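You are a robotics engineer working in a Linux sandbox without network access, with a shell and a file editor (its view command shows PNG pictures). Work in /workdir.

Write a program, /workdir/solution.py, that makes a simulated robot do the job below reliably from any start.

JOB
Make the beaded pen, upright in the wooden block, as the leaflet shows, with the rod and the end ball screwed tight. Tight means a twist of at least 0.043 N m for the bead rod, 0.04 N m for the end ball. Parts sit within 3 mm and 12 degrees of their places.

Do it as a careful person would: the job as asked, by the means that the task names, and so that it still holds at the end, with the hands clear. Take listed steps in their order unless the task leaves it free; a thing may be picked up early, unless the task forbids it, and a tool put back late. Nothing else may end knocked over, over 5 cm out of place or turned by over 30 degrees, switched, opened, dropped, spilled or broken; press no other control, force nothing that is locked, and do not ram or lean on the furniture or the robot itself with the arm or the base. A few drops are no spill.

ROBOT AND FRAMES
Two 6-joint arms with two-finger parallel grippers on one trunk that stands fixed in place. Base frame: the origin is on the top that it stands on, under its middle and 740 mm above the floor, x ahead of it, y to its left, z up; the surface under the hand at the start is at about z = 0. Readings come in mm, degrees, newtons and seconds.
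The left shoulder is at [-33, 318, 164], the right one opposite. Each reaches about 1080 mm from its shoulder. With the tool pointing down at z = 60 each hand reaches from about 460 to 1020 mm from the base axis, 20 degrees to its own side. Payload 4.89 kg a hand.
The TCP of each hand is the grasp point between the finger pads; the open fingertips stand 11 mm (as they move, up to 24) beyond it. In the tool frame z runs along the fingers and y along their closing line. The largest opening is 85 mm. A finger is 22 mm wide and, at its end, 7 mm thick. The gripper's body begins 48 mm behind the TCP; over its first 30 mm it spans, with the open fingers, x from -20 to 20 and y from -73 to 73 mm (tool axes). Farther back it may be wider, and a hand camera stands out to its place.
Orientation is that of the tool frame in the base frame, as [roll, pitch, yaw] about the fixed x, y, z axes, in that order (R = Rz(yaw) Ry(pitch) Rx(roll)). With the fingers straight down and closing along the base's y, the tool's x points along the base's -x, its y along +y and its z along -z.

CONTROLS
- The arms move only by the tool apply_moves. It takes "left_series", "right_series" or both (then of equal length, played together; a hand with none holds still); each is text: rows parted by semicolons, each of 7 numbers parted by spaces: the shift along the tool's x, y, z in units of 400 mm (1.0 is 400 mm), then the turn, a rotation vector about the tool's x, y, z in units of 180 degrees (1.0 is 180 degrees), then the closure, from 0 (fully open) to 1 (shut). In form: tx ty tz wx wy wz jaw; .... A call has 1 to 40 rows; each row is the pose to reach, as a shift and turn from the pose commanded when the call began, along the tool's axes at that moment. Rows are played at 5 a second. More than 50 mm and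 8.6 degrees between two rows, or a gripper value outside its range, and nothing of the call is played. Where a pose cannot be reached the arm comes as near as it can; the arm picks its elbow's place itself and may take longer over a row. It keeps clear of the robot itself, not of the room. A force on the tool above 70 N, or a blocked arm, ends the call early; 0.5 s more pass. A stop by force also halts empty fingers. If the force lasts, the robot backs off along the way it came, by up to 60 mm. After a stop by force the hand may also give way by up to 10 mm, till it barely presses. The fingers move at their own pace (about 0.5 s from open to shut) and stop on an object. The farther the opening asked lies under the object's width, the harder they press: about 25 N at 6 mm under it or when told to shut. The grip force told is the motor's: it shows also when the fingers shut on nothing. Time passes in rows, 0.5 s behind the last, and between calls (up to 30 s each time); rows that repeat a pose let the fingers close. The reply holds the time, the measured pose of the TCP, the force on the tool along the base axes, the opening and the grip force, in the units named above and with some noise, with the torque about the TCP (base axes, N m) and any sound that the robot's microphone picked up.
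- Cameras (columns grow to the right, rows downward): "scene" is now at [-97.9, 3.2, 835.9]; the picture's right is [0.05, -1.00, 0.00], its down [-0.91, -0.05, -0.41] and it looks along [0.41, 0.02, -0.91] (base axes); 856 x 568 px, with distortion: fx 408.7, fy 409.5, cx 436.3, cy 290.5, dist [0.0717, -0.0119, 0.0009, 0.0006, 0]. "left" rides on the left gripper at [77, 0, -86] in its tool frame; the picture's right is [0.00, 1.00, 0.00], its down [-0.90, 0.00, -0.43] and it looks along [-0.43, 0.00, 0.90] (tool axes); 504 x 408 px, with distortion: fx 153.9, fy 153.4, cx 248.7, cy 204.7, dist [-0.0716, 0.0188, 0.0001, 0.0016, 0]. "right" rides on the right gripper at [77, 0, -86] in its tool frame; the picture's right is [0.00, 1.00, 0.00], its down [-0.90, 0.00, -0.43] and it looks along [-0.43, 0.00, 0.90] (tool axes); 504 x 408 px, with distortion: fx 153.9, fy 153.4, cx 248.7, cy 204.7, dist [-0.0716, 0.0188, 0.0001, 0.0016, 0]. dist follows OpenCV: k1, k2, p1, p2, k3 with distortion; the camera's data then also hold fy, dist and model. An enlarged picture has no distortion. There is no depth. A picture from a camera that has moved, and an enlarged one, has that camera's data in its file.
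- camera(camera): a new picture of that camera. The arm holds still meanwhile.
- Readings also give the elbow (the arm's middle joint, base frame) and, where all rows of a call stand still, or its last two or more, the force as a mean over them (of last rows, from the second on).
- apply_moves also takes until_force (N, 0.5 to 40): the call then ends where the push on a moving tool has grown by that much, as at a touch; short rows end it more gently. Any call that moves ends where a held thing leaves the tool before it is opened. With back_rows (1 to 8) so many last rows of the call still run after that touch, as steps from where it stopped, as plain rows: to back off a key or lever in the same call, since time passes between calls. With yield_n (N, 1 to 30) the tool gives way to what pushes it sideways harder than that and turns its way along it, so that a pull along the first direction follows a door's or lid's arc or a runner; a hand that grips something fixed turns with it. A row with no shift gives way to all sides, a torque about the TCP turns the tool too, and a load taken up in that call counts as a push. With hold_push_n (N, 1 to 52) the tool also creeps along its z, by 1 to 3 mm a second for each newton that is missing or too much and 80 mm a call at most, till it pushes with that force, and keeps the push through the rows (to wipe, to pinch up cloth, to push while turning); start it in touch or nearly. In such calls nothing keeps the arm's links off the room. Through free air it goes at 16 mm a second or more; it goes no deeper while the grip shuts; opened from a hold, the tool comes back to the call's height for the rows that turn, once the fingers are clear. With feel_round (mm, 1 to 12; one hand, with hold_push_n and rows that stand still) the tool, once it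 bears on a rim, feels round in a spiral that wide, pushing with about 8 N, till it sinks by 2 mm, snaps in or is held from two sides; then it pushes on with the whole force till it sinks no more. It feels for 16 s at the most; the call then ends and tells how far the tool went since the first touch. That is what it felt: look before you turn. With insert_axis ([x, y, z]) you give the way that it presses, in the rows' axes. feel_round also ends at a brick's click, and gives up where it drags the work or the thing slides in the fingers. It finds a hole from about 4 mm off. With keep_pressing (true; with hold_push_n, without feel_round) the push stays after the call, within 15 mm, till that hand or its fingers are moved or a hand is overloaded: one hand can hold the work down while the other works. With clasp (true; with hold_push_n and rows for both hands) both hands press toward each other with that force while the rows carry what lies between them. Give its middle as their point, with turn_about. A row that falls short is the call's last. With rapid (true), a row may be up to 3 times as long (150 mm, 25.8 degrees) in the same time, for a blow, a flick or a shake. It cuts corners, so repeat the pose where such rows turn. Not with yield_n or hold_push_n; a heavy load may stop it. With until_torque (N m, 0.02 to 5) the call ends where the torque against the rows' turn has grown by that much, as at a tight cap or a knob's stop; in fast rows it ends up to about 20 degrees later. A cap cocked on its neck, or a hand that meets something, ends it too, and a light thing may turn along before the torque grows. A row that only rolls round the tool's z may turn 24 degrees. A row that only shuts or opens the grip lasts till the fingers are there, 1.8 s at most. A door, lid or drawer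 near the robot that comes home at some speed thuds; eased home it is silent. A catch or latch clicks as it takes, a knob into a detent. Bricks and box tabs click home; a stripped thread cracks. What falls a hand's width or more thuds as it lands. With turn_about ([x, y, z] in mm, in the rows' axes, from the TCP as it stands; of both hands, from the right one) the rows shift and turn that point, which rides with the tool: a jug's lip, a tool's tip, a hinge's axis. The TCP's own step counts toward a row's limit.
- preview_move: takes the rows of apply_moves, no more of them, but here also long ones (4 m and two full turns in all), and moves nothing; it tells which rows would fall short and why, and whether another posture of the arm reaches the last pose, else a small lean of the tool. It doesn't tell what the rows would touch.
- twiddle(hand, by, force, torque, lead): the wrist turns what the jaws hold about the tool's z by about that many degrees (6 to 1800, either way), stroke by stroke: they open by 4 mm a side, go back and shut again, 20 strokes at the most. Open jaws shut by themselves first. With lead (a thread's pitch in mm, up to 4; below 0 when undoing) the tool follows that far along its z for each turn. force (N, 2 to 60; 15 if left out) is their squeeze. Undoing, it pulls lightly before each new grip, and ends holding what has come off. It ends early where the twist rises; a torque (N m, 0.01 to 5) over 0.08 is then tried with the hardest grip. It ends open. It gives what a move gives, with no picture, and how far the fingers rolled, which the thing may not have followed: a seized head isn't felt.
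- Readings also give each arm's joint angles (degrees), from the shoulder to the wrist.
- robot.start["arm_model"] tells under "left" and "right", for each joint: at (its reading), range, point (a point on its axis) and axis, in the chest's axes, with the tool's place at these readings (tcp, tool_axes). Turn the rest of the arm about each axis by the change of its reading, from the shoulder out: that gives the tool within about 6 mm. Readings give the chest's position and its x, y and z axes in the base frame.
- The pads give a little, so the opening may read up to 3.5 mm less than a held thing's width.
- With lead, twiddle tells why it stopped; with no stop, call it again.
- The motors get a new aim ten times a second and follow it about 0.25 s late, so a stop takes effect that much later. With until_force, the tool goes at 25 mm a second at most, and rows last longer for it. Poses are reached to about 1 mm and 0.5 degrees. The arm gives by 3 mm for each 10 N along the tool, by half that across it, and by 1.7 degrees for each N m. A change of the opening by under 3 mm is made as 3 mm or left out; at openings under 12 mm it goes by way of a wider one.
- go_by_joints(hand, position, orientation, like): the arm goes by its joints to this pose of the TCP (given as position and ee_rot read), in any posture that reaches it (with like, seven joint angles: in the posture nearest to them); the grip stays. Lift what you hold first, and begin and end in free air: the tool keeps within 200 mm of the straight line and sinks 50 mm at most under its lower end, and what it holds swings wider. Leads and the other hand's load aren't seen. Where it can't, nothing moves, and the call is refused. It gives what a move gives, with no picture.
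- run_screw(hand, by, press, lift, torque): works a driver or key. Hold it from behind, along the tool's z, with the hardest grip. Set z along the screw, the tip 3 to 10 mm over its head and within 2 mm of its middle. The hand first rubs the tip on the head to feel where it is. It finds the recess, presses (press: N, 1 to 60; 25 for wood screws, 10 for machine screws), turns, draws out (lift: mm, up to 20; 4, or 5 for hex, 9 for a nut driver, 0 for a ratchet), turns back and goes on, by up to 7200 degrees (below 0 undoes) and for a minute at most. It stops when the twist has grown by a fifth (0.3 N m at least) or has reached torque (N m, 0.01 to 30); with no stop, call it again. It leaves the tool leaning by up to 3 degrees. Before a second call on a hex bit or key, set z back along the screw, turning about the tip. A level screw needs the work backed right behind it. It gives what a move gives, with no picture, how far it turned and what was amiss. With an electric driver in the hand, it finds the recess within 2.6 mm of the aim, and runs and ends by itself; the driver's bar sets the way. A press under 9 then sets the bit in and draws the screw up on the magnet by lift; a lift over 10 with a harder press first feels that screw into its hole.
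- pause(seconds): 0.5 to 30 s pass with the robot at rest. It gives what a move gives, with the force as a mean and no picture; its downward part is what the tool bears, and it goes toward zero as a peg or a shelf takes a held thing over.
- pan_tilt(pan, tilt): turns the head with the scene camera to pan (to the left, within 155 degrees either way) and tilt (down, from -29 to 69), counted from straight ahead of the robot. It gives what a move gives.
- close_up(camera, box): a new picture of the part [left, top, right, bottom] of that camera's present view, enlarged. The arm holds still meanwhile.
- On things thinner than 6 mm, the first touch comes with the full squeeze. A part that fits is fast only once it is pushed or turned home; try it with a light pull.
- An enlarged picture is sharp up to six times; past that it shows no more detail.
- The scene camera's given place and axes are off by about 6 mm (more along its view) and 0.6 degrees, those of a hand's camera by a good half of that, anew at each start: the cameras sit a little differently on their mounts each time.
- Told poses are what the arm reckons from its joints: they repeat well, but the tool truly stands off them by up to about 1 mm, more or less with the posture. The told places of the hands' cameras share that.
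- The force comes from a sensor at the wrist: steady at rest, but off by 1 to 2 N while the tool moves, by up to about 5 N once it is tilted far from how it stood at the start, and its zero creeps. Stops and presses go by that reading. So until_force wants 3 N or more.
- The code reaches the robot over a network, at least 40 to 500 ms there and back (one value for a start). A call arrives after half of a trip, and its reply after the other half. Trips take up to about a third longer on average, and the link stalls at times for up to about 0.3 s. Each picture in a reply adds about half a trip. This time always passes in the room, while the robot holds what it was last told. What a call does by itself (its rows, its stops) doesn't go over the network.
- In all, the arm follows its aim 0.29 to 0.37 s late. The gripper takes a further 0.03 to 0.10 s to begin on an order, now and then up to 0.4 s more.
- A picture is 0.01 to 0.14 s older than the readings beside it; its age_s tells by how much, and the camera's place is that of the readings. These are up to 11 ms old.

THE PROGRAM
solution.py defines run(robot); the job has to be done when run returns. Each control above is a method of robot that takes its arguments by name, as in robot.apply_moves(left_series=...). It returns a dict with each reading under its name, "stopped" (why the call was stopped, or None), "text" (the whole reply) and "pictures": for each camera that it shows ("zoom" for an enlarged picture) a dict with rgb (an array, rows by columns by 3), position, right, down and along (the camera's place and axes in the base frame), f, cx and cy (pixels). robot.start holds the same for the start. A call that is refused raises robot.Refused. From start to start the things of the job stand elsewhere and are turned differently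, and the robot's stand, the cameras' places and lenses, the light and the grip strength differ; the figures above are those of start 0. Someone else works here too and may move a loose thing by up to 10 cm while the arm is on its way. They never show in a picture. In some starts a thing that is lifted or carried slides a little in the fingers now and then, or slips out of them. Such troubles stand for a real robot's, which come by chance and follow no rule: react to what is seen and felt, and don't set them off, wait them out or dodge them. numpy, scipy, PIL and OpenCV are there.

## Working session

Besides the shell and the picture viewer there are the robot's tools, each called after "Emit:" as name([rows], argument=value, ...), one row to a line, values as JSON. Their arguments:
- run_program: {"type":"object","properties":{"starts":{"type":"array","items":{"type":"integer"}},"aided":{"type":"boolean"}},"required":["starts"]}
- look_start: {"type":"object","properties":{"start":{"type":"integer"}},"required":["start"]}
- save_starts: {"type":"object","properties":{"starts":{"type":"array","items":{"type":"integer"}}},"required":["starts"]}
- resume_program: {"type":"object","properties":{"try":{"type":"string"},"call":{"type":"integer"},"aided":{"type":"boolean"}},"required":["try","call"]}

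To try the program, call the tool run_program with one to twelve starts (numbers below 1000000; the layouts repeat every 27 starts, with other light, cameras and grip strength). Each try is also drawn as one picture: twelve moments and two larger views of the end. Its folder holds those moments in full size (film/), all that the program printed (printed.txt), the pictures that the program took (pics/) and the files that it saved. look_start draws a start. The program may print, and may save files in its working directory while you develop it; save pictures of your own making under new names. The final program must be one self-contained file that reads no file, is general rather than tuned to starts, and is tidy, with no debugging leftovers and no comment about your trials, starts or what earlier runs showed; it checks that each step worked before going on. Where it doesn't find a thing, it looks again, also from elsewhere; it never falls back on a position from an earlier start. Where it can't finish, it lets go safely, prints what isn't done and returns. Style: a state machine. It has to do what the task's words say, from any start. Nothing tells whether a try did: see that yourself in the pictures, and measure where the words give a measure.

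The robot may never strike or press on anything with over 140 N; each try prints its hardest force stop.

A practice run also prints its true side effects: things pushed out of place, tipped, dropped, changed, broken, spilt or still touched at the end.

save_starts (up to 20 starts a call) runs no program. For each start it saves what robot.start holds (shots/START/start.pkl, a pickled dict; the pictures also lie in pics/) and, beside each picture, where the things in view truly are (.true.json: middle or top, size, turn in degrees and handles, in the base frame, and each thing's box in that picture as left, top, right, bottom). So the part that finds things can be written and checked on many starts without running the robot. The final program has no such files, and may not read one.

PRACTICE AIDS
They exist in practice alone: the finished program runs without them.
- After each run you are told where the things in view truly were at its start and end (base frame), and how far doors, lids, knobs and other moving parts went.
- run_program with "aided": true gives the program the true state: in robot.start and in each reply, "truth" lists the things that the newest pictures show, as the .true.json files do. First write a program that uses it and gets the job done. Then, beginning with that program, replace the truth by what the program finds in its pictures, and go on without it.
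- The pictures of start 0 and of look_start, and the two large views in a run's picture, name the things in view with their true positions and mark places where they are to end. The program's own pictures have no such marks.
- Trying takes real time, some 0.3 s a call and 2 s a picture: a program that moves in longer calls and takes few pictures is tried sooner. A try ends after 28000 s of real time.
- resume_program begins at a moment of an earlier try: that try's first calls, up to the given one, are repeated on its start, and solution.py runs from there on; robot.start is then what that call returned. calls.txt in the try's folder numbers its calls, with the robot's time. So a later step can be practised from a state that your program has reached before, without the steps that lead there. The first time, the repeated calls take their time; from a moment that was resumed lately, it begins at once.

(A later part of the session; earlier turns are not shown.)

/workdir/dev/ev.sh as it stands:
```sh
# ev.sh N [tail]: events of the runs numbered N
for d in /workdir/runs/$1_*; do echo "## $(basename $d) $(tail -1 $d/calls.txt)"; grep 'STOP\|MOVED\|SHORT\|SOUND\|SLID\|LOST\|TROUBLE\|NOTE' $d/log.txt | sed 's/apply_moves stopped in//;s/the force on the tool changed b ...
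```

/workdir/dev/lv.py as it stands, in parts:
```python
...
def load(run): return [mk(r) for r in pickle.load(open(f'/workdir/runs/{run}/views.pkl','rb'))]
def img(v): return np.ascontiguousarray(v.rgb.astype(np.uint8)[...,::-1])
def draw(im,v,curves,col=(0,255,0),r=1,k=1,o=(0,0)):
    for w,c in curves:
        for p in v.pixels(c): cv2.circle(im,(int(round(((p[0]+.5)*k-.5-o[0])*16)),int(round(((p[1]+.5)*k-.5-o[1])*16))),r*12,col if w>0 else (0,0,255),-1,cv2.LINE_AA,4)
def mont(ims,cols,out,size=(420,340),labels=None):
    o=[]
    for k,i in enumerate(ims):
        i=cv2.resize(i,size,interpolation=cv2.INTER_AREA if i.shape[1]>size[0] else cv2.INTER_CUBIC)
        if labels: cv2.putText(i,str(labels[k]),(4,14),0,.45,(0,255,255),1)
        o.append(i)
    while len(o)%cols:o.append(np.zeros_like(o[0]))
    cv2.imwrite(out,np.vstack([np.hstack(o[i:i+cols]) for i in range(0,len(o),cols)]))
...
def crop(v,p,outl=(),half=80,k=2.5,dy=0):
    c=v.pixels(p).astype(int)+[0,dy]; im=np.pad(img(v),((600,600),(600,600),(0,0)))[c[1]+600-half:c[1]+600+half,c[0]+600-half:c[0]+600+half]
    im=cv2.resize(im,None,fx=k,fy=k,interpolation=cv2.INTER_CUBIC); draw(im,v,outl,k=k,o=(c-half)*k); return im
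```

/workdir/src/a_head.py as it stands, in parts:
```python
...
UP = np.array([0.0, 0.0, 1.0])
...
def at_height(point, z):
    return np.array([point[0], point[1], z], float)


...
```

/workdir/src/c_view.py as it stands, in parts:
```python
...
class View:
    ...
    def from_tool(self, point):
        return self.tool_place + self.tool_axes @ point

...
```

Emit:
run_program(starts=[2,9,19,13,3,5], aided=true)

```text
start 2: the program ran to its end; ended at 1233 s after 563 calls; force stops 0; side effects: none; picture: runs/031_start2/film.png
truly, at the start (base frame, mm): wooden pen block middle [171.0, -177.0, 23.0], turned -95.0 degrees; short pen barrel middle [284.0, 81.0, 54.0], turned -65.0 degrees; brass ink cartridge middle [314.0, 18.0, 57.0], turned -65.0 degrees; pink bead middle [229.0, -292.0, 31.0], turned -85.0 degrees; gold spacer middle [294.0, -390.0, 28.0], turned -85.0 degrees; white bead middle [179.0, -349.0, 32.0], turned -85.0 degrees; big teal bead middle [234.0, -344.0, 34.0], turned -85.0 degrees; yellow bead middle [284.0, -287.0, 32.0], turned -85.0 degrees; gold spacer middle [175.0, -297.0, 28.0], turned -85.0 degrees; pink bead middle [239.0, -395.0, 31.0], turned -85.0 degrees; bead rod middle [207.0, 45.0, 66.0], turned -65.0 degrees; end ball middle [236.0, -19.0, 32.0], turned -65.0 degrees; beaded pen leaflet middle [510.0, -111.0, 133.0], turned -87.0 degrees; pen parts board middle [262.0, 32.0, 24.0], turned -65.0 degrees; purple t-shirt middle [51.0, -840.0, 28.0], its own corners (two of the hem, then the upper outer ends) [[33.0, -903.0, 2.0], [120.0, -874.0, 2.0], [147.0, -844.0, 1.0], [-31.0, -884.0, 1.0]], the middle of its top edge [72.0, -740.0, 2.0], 20% lying open; mica tub middle [565.0, -770.0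, 35.0], turned -74.0 degrees
truly, at the end (base frame, mm): wooden pen block middle [170.0, -177.0, 23.0], turned -95.0 degrees; short pen barrel middle [170.0, -177.0, 46.0], turned -89.0 degrees; brass ink cartridge middle [275.0, -123.0, 2.0], turned 63.0 degrees; pink bead middle [170.0, -177.0, 100.0], turned -66.0 degrees; gold spacer middle [170.0, -177.0, 153.0], turned -90.0 degrees; white bead middle [170.0, -176.0, 116.0], turned -21.0 degrees; big teal bead middle [171.0, -177.0, 130.0], turned -84.0 degrees; yellow bead middle [170.0, -177.0, 144.0], turned -90.0 degrees; gold spacer middle [170.0, -177.0, 108.0], turned -21.0 degrees; pink bead middle [170.0, -177.0, 160.0], turned -82.0 degrees; bead rod middle [170.0, -177.0, 124.0], turned -108.0 degrees; end ball middle [170.0, -177.0, 173.0], turned 30.0 degrees; pen parts board middle [261.0, 33.0, 24.0], turned -65.0 degrees; black bead middle [289.0, -338.0, 31.0], turned -85.0 degrees; bead board middle [234.0, -344.0, 16.0], turned -85.0 degrees; beaded pen leaflet middle [510.0, -111.0, 133.0], turned -87.0 degrees
barrel: in place
cartridge: in place
bead rod: the right hand did not arrive (it fell short)
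bead rod: in place
pink bead: in place
gold spacer: in place
white bead: in place
teal bead: in place
yellow bead: in place
gold spacer: in place
pink bead: in place
end ball: in place

start 9: the program ran to its end; ended at 210 s after 104 calls; force stops 0; side effects: none; picture: runs/031_start9/film.png
truly, at the start (base frame, mm): wooden pen block middle [166.0, -103.0, 23.0], turned -75.0 degrees; short pen barrel middle [267.0, 143.0, 54.0], turned -94.0 degrees; brass ink cartridge middle [263.0, 74.0, 57.0], turned -94.0 degrees; pink bead middle [238.0, -233.0, 31.0], turned -79.0 degrees; gold spacer middle [311.0, -325.0, 28.0], turned -79.0 degrees; white bead middle [193.0, -294.0, 32.0], turned -79.0 degrees; big teal bead middle [247.0, -284.0, 34.0], turned -79.0 degrees; yellow bead middle [292.0, -223.0, 32.0], turned -79.0 degrees; gold spacer middle [184.0, -243.0, 28.0], turned -79.0 degrees; pink bead middle [257.0, -335.0, 31.0], turned -79.0 degrees; bead rod middle [182.0, 149.0, 66.0], turned -94.0 degrees; end ball middle [177.0, 80.0, 32.0], turned -94.0 degrees; beaded pen leaflet middle [475.0, -112.0, 133.0], turned -92.0 degrees; mica tub middle [565.0, -720.0, 35.0], turned -75.0 degrees; pen parts board middle [225.0, 111.0, 24.0], turned -94.0 degrees; black bead middle [301.0, -274.0, 31.0], turned -79.0 degrees
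truly, at the end (base frame, mm): wooden pen block middle [165.0, -105.0, 23.0], turned -74.0 degrees; short pen barrel middle [165.0, -105.0, 46.0], turned -104.0 degrees; brass ink cartridge middle [263.0, 74.0, 57.0], turned -94.0 degrees; pink bead middle [238.0, -233.0, 31.0], turned -79.0 degrees; white bead middle [193.0, -294.0, 32.0], turned -79.0 degrees; big teal bead middle [247.0, -284.0, 34.0], turned -79.0 degrees; yellow bead middle [292.0, -223.0, 32.0], turned -79.0 degrees; bead rod middle [182.0, 149.0, 66.0], turned -94.0 degrees; end ball middle [177.0, 80.0, 32.0], turned -94.0 degrees; pen parts board middle [225.0, 111.0, 24.0], turned -94.0 degrees; beaded pen leaflet middle [475.0, -112.0, 133.0], turned -92.0 degrees; bead board middle [247.0, -284.0, 16.0], turned -79.0 degrees; red bead middle [203.0, -345.0, 32.0], turned -79.0 degrees
barrel: in place
cartridge: the cartridge is not where it should be
cartridge: the cartridge is not where it should be
cartridge: the cartridge is not where it should be

start 19: the program ran to its end; ended at 986 s after 496 calls; force stops 0; side effects: none; picture: runs/031_start19/film.png
truly, at the start (base frame, mm): wooden pen block middle [297.0, -113.0, 23.0], turned -83.0 degrees; short pen barrel middle [373.0, 133.0, 54.0], turned -102.0 degrees; brass ink cartridge middle [360.0, 65.0, 57.0], turned -102.0 degrees; pink bead middle [392.0, -231.0, 31.0], turned -103.0 degrees; gold spacer middle [423.0, -344.0, 28.0], turned -103.0 degrees; white bead middle [327.0, -269.0, 32.0], turned -103.0 degrees; big teal bead middle [380.0, -281.0, 34.0], turned -103.0 degrees; yellow bead middle [445.0, -243.0, 32.0], turned -103.0 degrees; gold spacer middle [338.0, -219.0, 28.0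], turned -103.0 degrees; pink bead middle [369.0, -332.0, 31.0], turned -103.0 degrees; bead rod middle [290.0, 150.0, 66.0], turned -102.0 degrees; end ball middle [276.0, 82.0, 32.0], turned -102.0 degrees; beaded pen leaflet middle [600.0, -52.0, 133.0], turned -89.0 degrees; mica tub middle [665.0, -720.0, 35.0], turned -74.0 degrees; pen parts board middle [327.0, 107.0, 24.0], turned -102.0 degrees; purple t-shirt middle [151.0, -790.0, 28.0], its own corners (two of the hem, then the upper outer ends) [[133.0, -853.0, 2.0], [220.0, -824.0, 2.0], [247.0, -794.0, 1.0], [69.0, -834.0, 1.0]], the middle of its top edge [172.0, -690.0, 2.0], 20% lying open
truly, at the end (base frame, mm): wooden pen block middle [294.0, -115.0, 23.0], turned -85.0 degrees; short pen barrel middle [294.0, -115.0, 46.0], turned -120.0 degrees; brass ink cartridge middle [412.0, -71.0, 2.0], turned 85.0 degrees; pink bead middle [294.0, -114.0, 100.0], turned -90.0 degrees; gold spacer middle [293.0, -114.0, 153.0], turned -99.0 degrees; white bead middle [293.0, -114.0, 116.0], turned -98.0 degrees; big teal bead middle [293.0, -115.0, 130.0], turned -98.0 degrees; yellow bead middle [293.0, -114.0, 144.0], turned -152.0 degrees; gold spacer middle [294.0, -114.0, 108.0], turned -135.0 degrees; pink bead middle [293.0, -114.0, 160.0], turned -99.0 degrees; bead rod middle [294.0, -115.0, 124.0], turned -128.0 degrees; end ball middle [294.0, -115.0, 173.0], turned -4.0 degrees; pen parts board middle [327.0, 107.0, 24.0], turned -102.0 degrees; beaded pen leaflet middle [600.0, -52.0, 133.0], turned -89.0 degrees; red bead middle [315.0, -320.0, 32.0], turned -103.0 degrees; bead board middle [380.0, -281.0, 16.0], turned -103.0 degrees
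barrel: in place
cartridge: in place
bead rod: in place
pink bead: in place
gold spacer: in place
white bead: in place
teal bead: in place
yellow bead: in place
gold spacer: in place
pink bead: in place
end ball: in place

start 13: the program ran to its end; ended at 891 s after 497 calls; force stops 0; side effects: none; picture: runs/031_start13/film.png
truly, at the start (base frame, mm): wooden pen block middle [156.0, -40.0, 23.0], turned -71.0 degrees; short pen barrel middle [225.0, 186.0, 54.0], turned -83.0 degrees; brass ink cartridge middle [235.0, 117.0, 57.0], turned -83.0 degrees; pink bead middle [241.0, -148.0, 31.0], turned -90.0 degrees; gold spacer middle [296.0, -252.0, 28.0], turned -90.0 degrees; white bead middle [186.0, -200.0, 32.0], turned -90.0 degrees; big teal bead middle [241.0, -200.0, 34.0], turned -90.0 degrees; yellow bead middle [296.0, -148.0, 32.0], turned -90.0 degrees; gold spacer middle [186.0, -148.0, 28.0], turned -90.0 degrees; pink bead middle [241.0, -252.0, 31.0], turned -90.0 degrees; bead rod middle [141.0, 175.0, 66.0], turned -83.0 degrees; end ball middle [150.0, 106.0, 32.0], turned -83.0 degrees; beaded pen leaflet middle [457.0, -64.0, 133.0], turned -87.0 degrees; black bead middle [296.0, -200.0, 31.0], turned -90.0 degrees; mica tub middle [515.0, -670.0, 35.0], turned -74.0 degrees; bead board middle [241.0, -200.0, 16.0], turned -90.0 degrees
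truly, at the end (base frame, mm): wooden pen block middle [154.0, -43.0, 23.0], turned -70.0 degrees; short pen barrel middle [154.0, -43.0, 46.0], turned -92.0 degrees; brass ink cartridge middle [243.0, 43.0, 2.0], turned -67.0 degrees; pink bead middle [154.0, -43.0, 100.0], turned -56.0 degrees; gold spacer middle [154.0, -44.0, 153.0], turned -151.0 degrees; white bead middle [154.0, -43.0, 116.0], turned -86.0 degrees; big teal bead middle [154.0, -44.0, 130.0], turned -91.0 degrees; yellow bead middle [154.0, -43.0, 144.0], turned -150.0 degrees; gold spacer middle [153.0, -43.0, 108.0], turned -100.0 degrees; pink bead middle [154.0, -44.0, 160.0], turned -90.0 degrees; bead rod middle [154.0, -43.0, 124.0], turned -93.0 degrees; end ball middle [154.0, -43.0, 173.0], turned 5.0 degrees; pen parts board middle [190.0, 146.0, 24.0], turned -83.0 degrees; beaded pen leaflet middle [457.0, -64.0, 133.0], turned -87.0 degrees; black bead middle [296.0, -200.0, 31.0], turned -90.0 degrees; bead board middle [241.0, -200.0, 16.0], turned -90.0 degrees
barrel: in place
cartridge: in place
bead rod: in place
pink bead: in place
gold spacer: in place
white bead: in place
teal bead: in place
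yellow bead: in place
gold spacer: in place
pink bead: in place
end ball: in place

start 3: the program ran to its end; ended at 886 s after 502 calls; force stops 0; side effects: none; picture: runs/031_start3/film.png
truly, at the start (base frame, mm): wooden pen block middle [282.0, 22.0, 23.0], turned -90.0 degrees; short pen barrel middle [388.0, 286.0, 54.0], turned -104.0 degrees; brass ink cartridge middle [372.0, 218.0, 57.0], turned -104.0 degrees; pink bead middle [314.0, -93.0, 31.0], turned -94.0 degrees; gold spacer middle [362.0, -200.0, 28.0], turned -94.0 degrees; white bead middle [256.0, -141.0, 32.0], turned -94.0 degrees; big teal bead middle [311.0, -145.0, 34.0], turned -94.0 degrees; yellow bead middle [369.0, -97.0, 32.0], turned -94.0 degrees; gold spacer middle [259.0, -89.0, 28.0], turned -94.0 degrees; pink bead middle [307.0, -196.0, 31.0], turned -94.0 degrees; bead rod middle [306.0, 307.0, 66.0], turned -104.0 degrees; end ball middle [289.0, 239.0, 32.0], turned -104.0 degrees; beaded pen leaflet middle [590.0, 67.0, 133.0], turned -82.0 degrees; mica tub middle [665.0, -570.0, 35.0], turned -74.0 degrees; black bead middle [365.0, -149.0, 31.0], turned -94.0 degrees; pen parts board middle [341.0, 262.0, 24.0], turned -104.0 degrees
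truly, at the end (base frame, mm): wooden pen block middle [278.0, 19.0, 23.0], turned -89.0 degrees; short pen barrel middle [278.0, 19.0, 46.0], turned -116.0 degrees; pink bead middle [278.0, 19.0, 100.0], turned -95.0 degrees; gold spacer middle [278.0, 19.0, 153.0], turned -89.0 degrees; white bead middle [278.0, 20.0, 116.0], turned -87.0 degrees; big teal bead middle [278.0, 19.0, 130.0], turned -87.0 degrees; yellow bead middle [277.0, 19.0, 144.0], turned -96.0 degrees; gold spacer middle [278.0, 19.0, 108.0], turned -89.0 degrees; pink bead middle [278.0, 19.0, 160.0], turned -86.0 degrees; bead rod middle [278.0, 19.0, 124.0], turned -137.0 degrees; end ball middle [278.0, 19.0, 173.0], turned -15.0 degrees; beaded pen leaflet middle [590.0, 67.0, 133.0], turned -82.0 degrees; black bead middle [366.0, -148.0, 31.0], turned -94.0 degrees; pen parts board middle [341.0, 261.0, 24.0], turned -104.0 degrees; bead board middle [311.0, -144.0, 16.0], turned -94.0 degrees; red bead middle [252.0, -192.0, 32.0], turned -94.0 degrees
barrel: in place
cartridge: in place
bead rod: in place
pink bead: in place
gold spacer: in place
white bead: in place
teal bead: in place
yellow bead: in place
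gold spacer: in place
pink bead: the pink bead is not where it should be
pink bead: in place
end ball: in place

start 5: the program ran to its end; ended at 1066 s after 530 calls; force stops 0; side effects: none; picture: runs/031_start5/film.png
truly, at the start (base frame, mm): wooden pen block middle [252.0, -99.0, 23.0], turned -115.0 degrees; short pen barrel middle [314.0, 132.0, 54.0], turned -103.0 degrees; brass ink cartridge middle [300.0, 64.0, 57.0], turned -103.0 degrees; pink bead middle [334.0, -220.0, 31.0], turned -97.0 degrees; gold spacer middle [376.0, -329.0, 28.0], turned -97.0 degrees; white bead middle [273.0, -265.0, 32.0], turned -97.0 degrees; big teal bead middle [328.0, -271.0, 34.0], turned -97.0 degrees; yellow bead middle [389.0, -226.0, 32.0], turned -97.0 degrees; gold spacer middle [279.0, -213.0, 28.0], turned -97.0 degrees; pink bead middle [322.0, -323.0, 31.0], turned -97.0 degrees; bead rod middle [231.0, 151.0, 66.0], turned -103.0 degrees; end ball middle [216.0, 82.0, 32.0], turned -103.0 degrees; beaded pen leaflet middle [552.0, -93.0, 133.0], turned -91.0 degrees; pen parts board middle [267.0, 107.0, 24.0], turned -103.0 degrees; mica tub middle [615.0, -720.0, 35.0], turned -74.0 degrees; black bead middle [383.0, -278.0, 31.0], turned -97.0 degrees
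truly, at the end (base frame, mm): wooden pen block middle [254.0, -100.0, 23.0], turned -115.0 degrees; short pen barrel middle [253.0, -100.0, 46.0], turned -116.0 degrees; pink bead middle [253.0, -100.0, 100.0], turned -86.0 degrees; gold spacer middle [253.0, -101.0, 153.0], turned -106.0 degrees; white bead middle [253.0, -100.0, 116.0], turned -97.0 degrees; big teal bead middle [253.0, -101.0, 130.0], turned -96.0 degrees; yellow bead middle [253.0, -101.0, 144.0], turned -133.0 degrees; gold spacer middle [253.0, -101.0, 108.0], turned -163.0 degrees; pink bead middle [253.0, -101.0, 160.0], turned -96.0 degrees; bead rod middle [253.0, -100.0, 124.0], turned -129.0 degrees; end ball middle [253.0, -100.0, 173.0], turned -12.0 degrees; pen parts board middle [267.0, 107.0, 24.0], turned -103.0 degrees; beaded pen leaflet middle [552.0, -93.0, 133.0], turned -91.0 degrees; black bead middle [382.0, -277.0, 31.0], turned -97.0 degrees; bead board middle [327.0, -271.0, 16.0], turned -97.0 degrees; red bead middle [267.0, -316.0, 32.0], turned -97.0 degrees
barrel: in place
cartridge: in place
bead rod: in place
pink bead: in place
gold spacer: in place
white bead: in place
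teal bead: in place
yellow bead: in place
gold spacer: in place
pink bead: in place
end ball: in place
```

```bash
cd /workdir; sh dev/ev.sh 031 2
```

```text
## 031_start13 497 891.2 s apply_moves
[74]   MOVED short pen barrel [225. 186.  54.] [154. -43.  46.] -92.0 0
[97]   MOVED brass ink cartridge [235. 117.  57.] [243.  43.   2.] -67.0 90
[489] sight ball [153.41 -43.06 172.5 ] [-0.15  0.83  0.  ] 0.68 #127
[497] == finish 891.2
## 031_start19 496 985.3 s apply_moves
[73]   MOVED short pen barrel [373. 133.  54.] [ 295. -114.   46.] -117.0 0
[96]   MOVED brass ink cartridge [360.  65.  57.] [412. -71.   2.] 85.0 90
[96]   SOUND heard: thud
[488] sight ball [ 293.36 -115.13  172.5 ] [-0.15 -0.49  0.  ] 0.65 #127
[496] == finish 985.3
## 031_start2 563 1232.7 s apply_moves
[73]   MOVED short pen barrel [284.  81.  54.] [ 171. -176.   46.] -82.0 1
[96]   MOVED brass ink cartridge [314.  18.  57.] [ 275. -123.    2.] 63.0 90
[187]   SHORT as far as the arm can: row 4 (row 4: the arm would meet the robot's body; short by 1.0 mm and 5.0 degrees)
[188]   SHORT as far as the arm can: row 1 (row 1: the arm would meet the robot's body; short by 0.0 mm and 3.0 degrees)
[188] TROUBLE the right hand did not arrive (it fell short)
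[555] sight ball [ 170.82 -176.64  172.5 ] [-0.28  0.62  0.  ] 0.679 #136
[563] == finish 1232.7
## 031_start3 502 886.5 s apply_moves
[74]   MOVED short pen barrel [388. 286.  54.] [278.  19.  46.] -112.0 0
[372] TROUBLE the pink bead is not where it should be
[494] sight ball [278.65  18.94 172.5 ] [-0.11 -0.6   0.  ] 0.741 #139
[502] == finish 886.5
## 031_start5 530 1066.0 s apply_moves
[73]   MOVED short pen barrel [314. 132.  54.] [ 252. -100.   46.] -116.0 1
[522] sight ball [ 254.26 -101.4   172.5 ] [-0.59  0.48  0.  ] 0.699 #127
[530] == finish 1066.0
## 031_start9 104 209.4 s close_up
[74]   MOVED short pen barrel [267. 143.  54.] [ 165. -105.   46.] -104.0 0
[82] TROUBLE the cartridge is not where it should be
[93] TROUBLE the cartridge is not where it should be
[104] TROUBLE the cartridge is not where it should be
[104] pick cartridge [260.38  78.42  96.  ] [-1.96 -2.97  0.  ] 0.283 #35
[104] TROUBLE the cartridge is not where it should be
```

```bash
cd /workdir && for s in 2 13 19 3 5; do echo "# $s"; awk '/== seat_barrel/{f=1} /== set_rod/{f=0} f' runs/031_start$s/log.txt | grep -v 'board\|layout\|==\|grip ' | cut -c1-150 | head -13; done; grep 'pick cart' runs/031_start9/log.txt; python3 - <<'E'
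exec(open('/workdir/dev/lv.py').read())
ims=[]
for s in (2,13,19):
    V=load(f'031_start{s}')
    V=[v for v in V if v.r['step']==1 and ('pick' in v.r['who'] or 'seat_cartridge' in v.r['who'])]
    for v in [V[1],V[3],V[5],V[6],V[7]]:
        im=img(v)
        for f in v.r['finds']: draw(im,v,f[4])
        ims.append(im)
V=load('031_start9')
for v in [v for v in V if 'pick' in v.r['who']][-5:]:
    im=img(v)
    for f in v.r['finds']: draw(im,v,f[4])
    ims.append(im)
mont(ims,5,'tmp/a.png',(378,306))
E
```

```text
# 2
[64] sight block's hole [ 170.6 -176.5   46. ] [-0.4  0.5  0. ] 0.775 #21
[69]   STOP apply_moves stopped in row 10 (right hand): the force on the tool changed by as much as was asked; the [171.1, -176.9, 100.2] [1.2, 0.0, 0
[69] in True [ 0.37 -0.11 20.19] [1.2 0.  0.7]
[70]   STOP apply_moves stopped in row 10 (right hand): it sank and bears again, or is held from two sides; the co [172.0, -176.8, 79.7] [0.8, 0.0, 0.
[70] seat [ 1.27 -0.01 -0.31] [0.8 0.  0.8]  0.0, 150.9, 123.7, 89.5, -0.6]
right_elbow: [-101.0, -523.1, 544.0]
right joints allow a turn about the tool's z of: [170.0, -170.0]
the right tool went since the first touch: [0.8, 0.0, -19.9]
chest position: [-0.2, 0.1, 164.0]
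chest axes: [[1.0, 0.0, 0.0], [0.0, 1.0, 0.0], [0.0, 0.0, 1.0]]
stopped in row 10 (right hand): it sank and bears again, or is held from two sides; the commanded pose is now the measured one [('wooden p', [171.0, -
[73]   MOVED short pen barrel [284.  81.  54.] [ 171. -176.   46.] -82.0 1
[73] sight barrel [ 171.31 -176.3    81.  ] [0.7 0.2 0. ] 0.665 #24
# 13
[64] sight block's hole [155.62 -39.53  46.  ] [-0.38  2.47  0.  ] 0.63 #21
[70] in False [-0.2  -0.04  3.18] [ 0.1  0.2 -0.3]
[71] seat [-2.2  -2.74 -0.92] [ 1.6 -1.5  5.3] 0.43, 0.04, 5.24]
right_torque: [0.02, -0.06, 0.02]
right_opening: 12.0
right_gripper_force: 44.1
right_joint angles: [56.1, -2.9, 0.0, 135.7, 132.7, 90.3, 0.8]
right_elbow: [41.9, -434.1, 588.0]
right joints allow a turn about the tool's z of: [170.0, -170.0]
the right tool went since the first touch: [-2.2, -2.9, 0.0]
chest position: [-0.1, 0.0, 164.0]
chest axes: [[1.0, 0.0, 0.0], [0.0, 1.0, 0.0], [0.0, 0.0, 1.0]] [('wooden p', [154.0, -43.0, 23.0], -70.0, 0), ('short pe', [154.0, -43.0, 46.0], -92.
[74]   MOVED short pen barrel [225. 186.  54.] [154. -43.  46.] -92.0 0
# 19
[64] sight block's hole [ 296.45 -113.47   46.  ] [-0.55  0.53  0.  ] 0.826 #21
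[69]   STOP apply_moves stopped in row 11 (right hand): the force on the tool changed by as much as was asked; the [296.2, -113.5, 100.4] [0.5, 0.1, 0
[69] in True [ 0.4  -0.48 19.92] [0.5 0.1 0.4]
[70] seat [-1.5  -1.58  0.02] [-1.9  0.5  7.1] 0.22, -0.04]
right_opening: 12.1
right_gripper_force: 45.0
right_joint angles: [32.2, -3.6, 0.0, 136.3, 132.6, 90.1, 0.3]
right_elbow: [33.9, -428.0, 587.9]
right joints allow a turn about the tool's z of: [170.0, -170.0]
the right tool went since the first touch: [-1.4, -1.5, -0.1]
chest position: [-0.1, -0.0, 164.1]
chest axes: [[1.0, 0.0, 0.0001], [0.0, 1.0, 0.0], [-0.0001, 0.0, 1.0]]
head pan, tilt: [-15.2, 61.1] [('wooden p', [295.0, -115.0, 23.0], -85.0, 0), ('short pe', [295.0, -114.0, 46.0], -118.0, 1)]
# 3
[64] sight block's hole [281.78  22.14  46.  ] [2.78 1.14 0.  ] 0.781 #21
[70] in False [-0.32  0.23  2.93] [0.3 0.2 1. ]
[71] seat [-4.72 -3.47  0.53] [6.1 0.5 6.4] 2, 6.18]
right_torque: [-0.07, -0.29, 0.0]
right_opening: 12.2
right_gripper_force: 45.0
right_joint angles: [47.9, 10.3, 0.0, 121.6, 132.6, 90.2, 1.3]
right_elbow: [105.9, -359.0, 582.0]
right joints allow a turn about the tool's z of: [170.0, -170.0]
the right tool went since the first touch: [-4.3, -3.5, 0.0]
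chest position: [-0.0, -0.0, 163.9]
chest axes: [[1.0, 0.0, 0.0001], [0.0, 1.0, 0.0], [-0.0001, 0.0, 1.0]] [('wooden p', [278.0, 20.0, 23.0], -89.0, 0), ('short pe', [278.0, 19.0, 46.0],
[74]   MOVED short pen barrel [388. 286.  54.] [278.  19.  46.] -112.0 0
# 5
[64] sight block's hole [252.39 -99.95  46.  ] [0.39 2.05 0.  ] 0.788 #21
[69]   STOP apply_moves stopped in row 11 (right hand): the force on the tool changed by as much as was asked; the [252.4, -99.7, 100.0] [1.1, -0.7, 0
[69] in True [-0.23  0.16 19.35] [ 1.1 -0.7  0.5]
[70]   STOP apply_moves stopped in row 10 (right hand): it sank and bears again, or is held from two sides; the co [253.1, -100.0, 80.1] [0.7, -0.6, 1
[70] seat [ 0.47 -0.14 -0.55] [ 0.7 -0.6  1.1] , 0.0, 137.8, 132.4, 90.3, 0.5]
right_elbow: [24.9, -439.0, 586.9]
right joints allow a turn about the tool's z of: [170.0, -170.0]
the right tool went since the first touch: [0.7, -0.5, -20.0]
chest position: [-0.0, -0.0, 164.0]
chest axes: [[1.0, 0.0, 0.0], [0.0, 1.0, 0.0], [0.0, 0.0, 1.0]]
stopped in row 10 (right hand): it sank and bears again, or is held from two sides; the commanded pose is now the measured one [('wooden p', [252.0, -
[73]   MOVED short pen barrel [314. 132.  54.] [ 252. -100.   46.] -116.0 1
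[73] sight barrel [252.7  -99.81  81.  ] [0.32 0.14 0.  ] 0.644 #24
[80] pick cartridge [262.33  81.22  96.  ] [2.54 8.66 0.  ] 0.514 #26
[82] pick cartridge [259.98  78.02  96.  ] [-2.35 -3.2   0.  ] 0.283 #27
[91] pick cartridge [262.32  81.52  96.  ] [2.52 8.96 0.  ] 0.508 #30
[93] pick cartridge [260.18  78.13  96.  ] [-2.14 -3.39  0.  ] 0.287 #31
[102] pick cartridge [262.34  81.39  96.  ] [2.55 8.83 0.  ] 0.522 #34
[104] pick cartridge [260.38  78.42  96.  ] [-1.96 -2.97  0.  ] 0.283 #35
```

View /workdir/tmp/a.png

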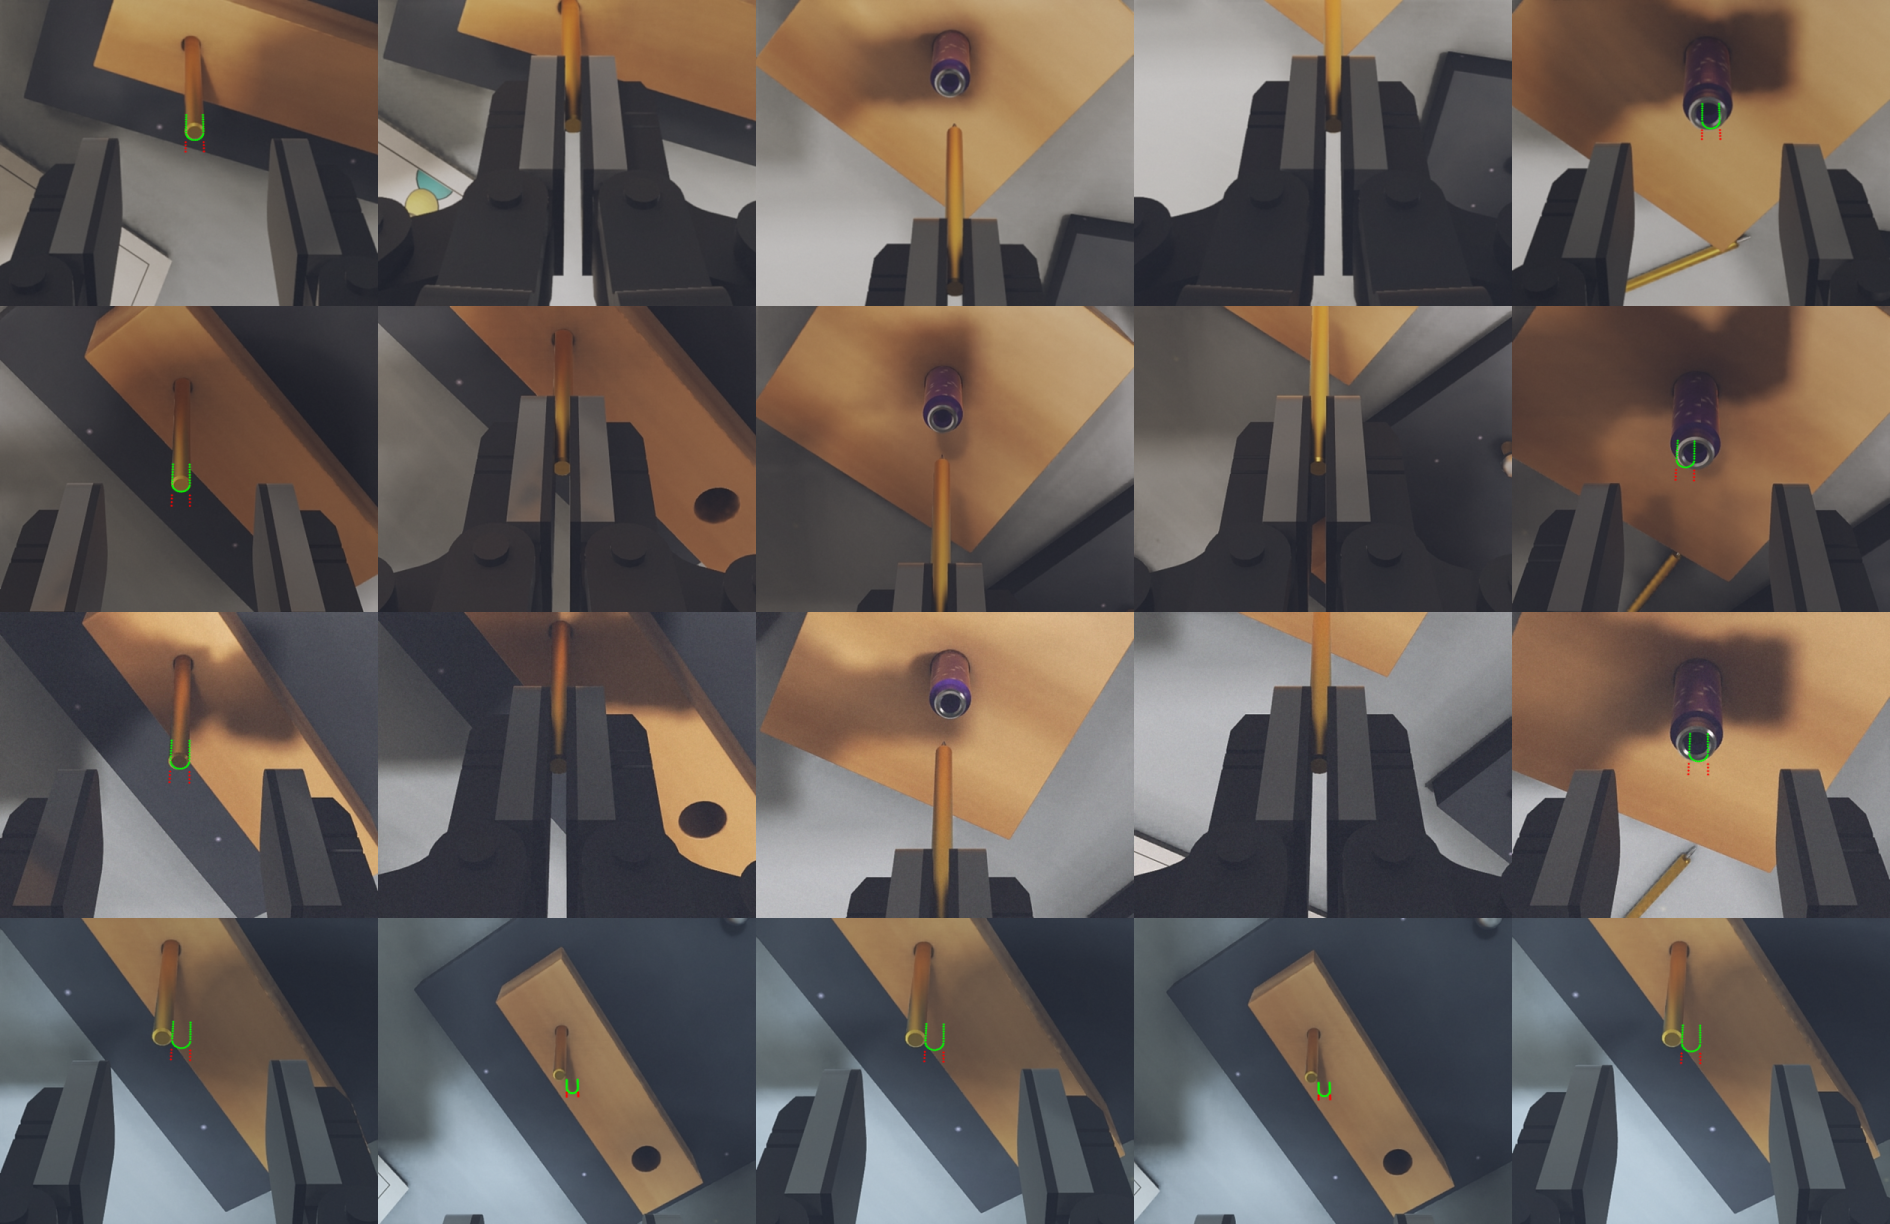

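```bash
cd /workdir && grep -B3 -A3 'TROUBLE' runs/031_start3/log.txt | cut -c1-170; grep -A9 '== tighten' runs/031_start2/log.txt | cut -c1-200 | head -12; for s in 2 13 19 3 5; do grep 'wrench\|felt' runs/031_start$s/log.txt | grep -v ' 0 \[' | cut -c1-62 | tr '\n' ' '; echo; grep '\] tip\|\] seat [TF]\|\] ball\|\] hold ' runs/031_start$s/log.txt | cut -c1-75| tr '\n' ' '; echo; done; python3 - <<'E'
exec(open('/workdir/dev/lv.py').read())
ims=[]
for s in (2,13,19,3):
    V=load(f'031_start{s}')
    B=[v for v in V if 'seat_barrel' in v.r['who']]; C=[v for v in V if 'seat_cartridge' in v.r['who']]; R=[v for v in V if 'set_rod' in v.r['who']]
    for v,d in ((B[1],62),(B[2],0),(C[1],74),(C[2],0),(C[3],None),(R[1],86)):
        p=at_height(v.r['pen'],88) if d is None else v.from_tool(v.r['held'])-d*UP
        ims.append(crop(v,p,half=60,k=2.5))
mont(ims,6,'tmp/a.png',(300,300))
E
```

```text
[369] grip 123.5 0 30.0
[372]    tint pink bead 0.757 314.5 0.0958 1.3
[372] pick pink bead [ 307.44 -196.38   31.  ] [ 0.17 -0.04  0.  ] 0 #108
[372] TROUBLE the pink bead is not where it should be
[372] == recover 639.5
[375] board 0.26 [  57. -351.] 2.5 0.0613
[375] board 0.602 [339. 261.] 75.0 -0.648
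[182] == tighten_rod 404.2
[183] sight rod's cap [ 170.51 -178.58   96.  ] [-1.14 -2.1   0.  ] 0.647 #49
[183] tighten 320 [-1000, -1000, -1000, -1000, -1000, -1000, -1000, -1000, -1000, -1000, -1000, -10, -6, -14, -23]
[187]   SHORT as far as the arm can: row 4 (row 4: the arm would meet the robot's body; short by 1.0 mm and 5.0 degrees)
[188]   SHORT as far as the arm can: row 1 (row 1: the arm would meet the robot's body; short by 0.0 mm and 3.0 degrees)
[188] TROUBLE the right hand did not arrive (it fell short)
[188] == recover 419.4
[205] board 0.225 [  81. -357.] 95.0 -0.0367
[205] board 0.376 [ 234. -345.] 95.0 0.0018
[205] board 0.683 [258.  30.] 115.0 -0.732
--
[262] == tighten_rod 619.3
[272]    felt [0.25 0.26 0.22 0.21] [277]    felt [0.12 0.12 0.12 0.13] [277] wrench 300.5 0.11 [ 1.3  0.8 -1. ] [('short pe', [170.0, [548]    felt [0.19 0.19 0.18 0.17] [553]    felt [0.02 0.01 0.02 0.02] [553] wrench 197.5 0.165 [ 0.3 -0.2 -0.5] [('short pe', [170.0 
[95] seat True [-0.21 -0.13 68.27] [ 0.9 -0.1  1.2] [120] seat True [ 0.53 -0.14  2.08] [ 0.5 -0.7  0.4] [130] hold 235 [-50, -52, -39, -25, -11, 6, 25, -8, -45, -69, -84, -93, -99 [146] tip [ 169.37 -178.43  173.81] 0.0135 [182] tip [ 169.28 -178.94  171.61] 0.0257 [210] hold 235 [-46, -49, -35, -23, -8, 10, 28, -13, -48, -71, -85, -94, -1 [226] tip [ 169.02 -178.68  171.47] 0.0256 [262] tip [ 168.48 -178.44  170.49] 0.22 [498] hold 235 [-46, -49, -35, -23, -8, 10, 28, -13, -48, -71, -85, -94, -1 [517] ball True [ 171.1  -177.27  174.  ] [ 0.6 -0.3  0.2] [('short pe', [1 
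[193]    felt [0.05 0.04 0.03 0.03] [198]    felt [-0.03 -0.03 -0.02 -0.02] [198] wrench 240.0 0.0679 [-1.  -0.8 -3. ] [('short pe', [154. [206]    felt [0.09 0.09 0.06 0.06] [211]    felt [-0.1  -0.09 -0.1  -0.1 ] [211] wrench 257.0 0.172 [-1.7 -0.9 -3. ] [('short pe', [154.0 [482]    felt [0.14 0.13 0.13 0.12] [487]    felt [0.02 0.02 0.02 0.02] [487] wrench 206.6 0.11 [ 0.5 -0.4 -1.4] [('short pe', [154.0, 
[96] seat True [-0.2   0.5  68.95] [ 0.7 -0.1  0.6] [121] seat True [ 0.27 -0.33 -0.26] [ 0.3  0.7 -0.2] [131] hold 240 [-51, -52, -40, -26, -11, 5, 23, 40, 40, -1000, -1000, -1000 [147] tip [153.91 -42.56 174.02] 0.0513 [183] tip [154.82 -43.28 169.8 ] 0.000176 [432] hold 240 [-49, -52, -39, -25, -11, 6, 24, 40, 40, -1000, -1000, -1000 [451] ball True [153.56 -43.88 174.09] [ 0.7 -0.6 -0.5] [('short pe', [154. 
[192]    felt [0.14 0.14 0.17 0.13] [197]    felt [0.09 0.09 0.08 0.08] [197] wrench 256.1 0.0622 [ 1.  -0.7 -0.6] [('short pe', [294. [205]    felt [0.24 0.25 0.21 0.24] [210]    felt [0.1  0.09 0.1  0.12] [210] wrench 249.6 0.13 [ 1.7 -0.8  0.1] [('short pe', [294.0, [481]    felt [0.17 0.16 0.15 0.15] [486]    felt [ 0.  0. -0.  0.] [486] wrench 204.0 0.157 [ 0.1 -0.5 -0.3] [('short pe', [294.0 
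[95] seat True [ 0.62 -0.08 68.8 ] [ 0.8 -0.6  1.3] [120] seat True [-0.12 -0.09 -0.38] [ 0.5 -0.3  0.5] [130] hold 240 [-53, -47, -36, -20, -5, 11, 28, 40, 40, 40, -9, -46, -70, - [146] tip [ 293.96 -114.41  174.23] 0.00199 [182] tip [ 293.8  -114.64  172.18] 0.0701 [431] hold 240 [-52, -48, -35, -20, -5, 11, 29, 40, 40, 40, -12, -48, -71,  [450] ball True [ 293.51 -114.63  174.13] [ 0.3 -0.6  0.8] [('short pe', [2 
[193]    felt [0.12 0.1  0.12 0.1 ] [198]    felt [ 0.01 -0.01 -0.02 -0.03] [198] wrench 237.6 0.12 [-0.7  0.7  0.4] [('short pe', [278.0, [487]    felt [0.19 0.18 0.19 0.18] [492]    felt [0.03 0.02 0.02 0.02] [492] wrench 199.2 0.162 [-0.6  1.7  0.1] [('short pe', [278.0 
[96] seat True [ 0.08  0.39 62.83] [-0.7  1.3  1. ] [121] seat True [-0.22 -0.2  -0.2 ] [-0.8  0.7  1. ] [131] hold 240 [-51, -52, -40, -25, -11, 7, 24, 40, 40, 40, 40, 40, 27, -10 [147] tip [278.51  18.79 174.62] 0.00189 [183] tip [278.54  18.53 172.2 ] 0.0784 [437] hold 240 [-49, -51, -37, -22, -8, 9, 27, 40, 40, 40, 40, 40, 24, -100 [456] ball True [278.75  19.54 173.91] [-1.   1.3  1.1] [('short pe', [278. 
[196]    felt [0.08 0.1  0.06 0.08] [201]    felt [0.04 0.01 0.03 0.02] [201] wrench 243.6 0.0546 [ 0.4 -0.4  0.3] [('short pe', [254. [209]    felt [0.11 0.07 0.11 0.08] [214]    felt [0.06 0.04 0.04 0.04] [214] wrench 208.0 0.046 [ 0.4 -0.4  0.4] [('short pe', [253.0 [226]    felt [0.05 0.06 0.06 0.06] [231]    felt [0.03 0.01 0.01 0.01] [231] wrench 208.8 0.0396 [0.1 0.  0.2] [('short pe', [253.0,  [239]    felt [0.1  0.09 0.08 0.09] [244]    felt [0.02 0.02 0.02 0.01] [244] wrench 242.2 0.072 [ 0.  -0.5  0.7] [('short pe', [254.0 [515]    felt [0.09 0.09 0.09 0.08] [520]    felt [-0.01 -0.02 -0.01 -0.01] [520] wrench 198.2 0.0996 [ 0.3 -0.8  0.5] [('short pe', [254. 
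[95] seat True [-0.18  0.3  63.07] [ 0.5 -0.5 -0.1] [120] seat True [ 0.   -0.27  2.24] [ 0.6 -0.1  1.2] [130] hold 240 [-51, -50, -41, -25, -11, 6, 23, 40, 40, 35, -17, -51, -73,  [146] tip [254.94 -96.87 172.32] 0.208 [182] tip [255.07 -96.34 169.78] 0.066 [465] hold 240 [-50, -49, -41, -25, -10, 6, 23, 40, 40, 37, -15, -50, -73,  [484] ball True [ 254.85 -101.88  174.01] [0.1 0.  1.6] [('short pe', [254. 
```

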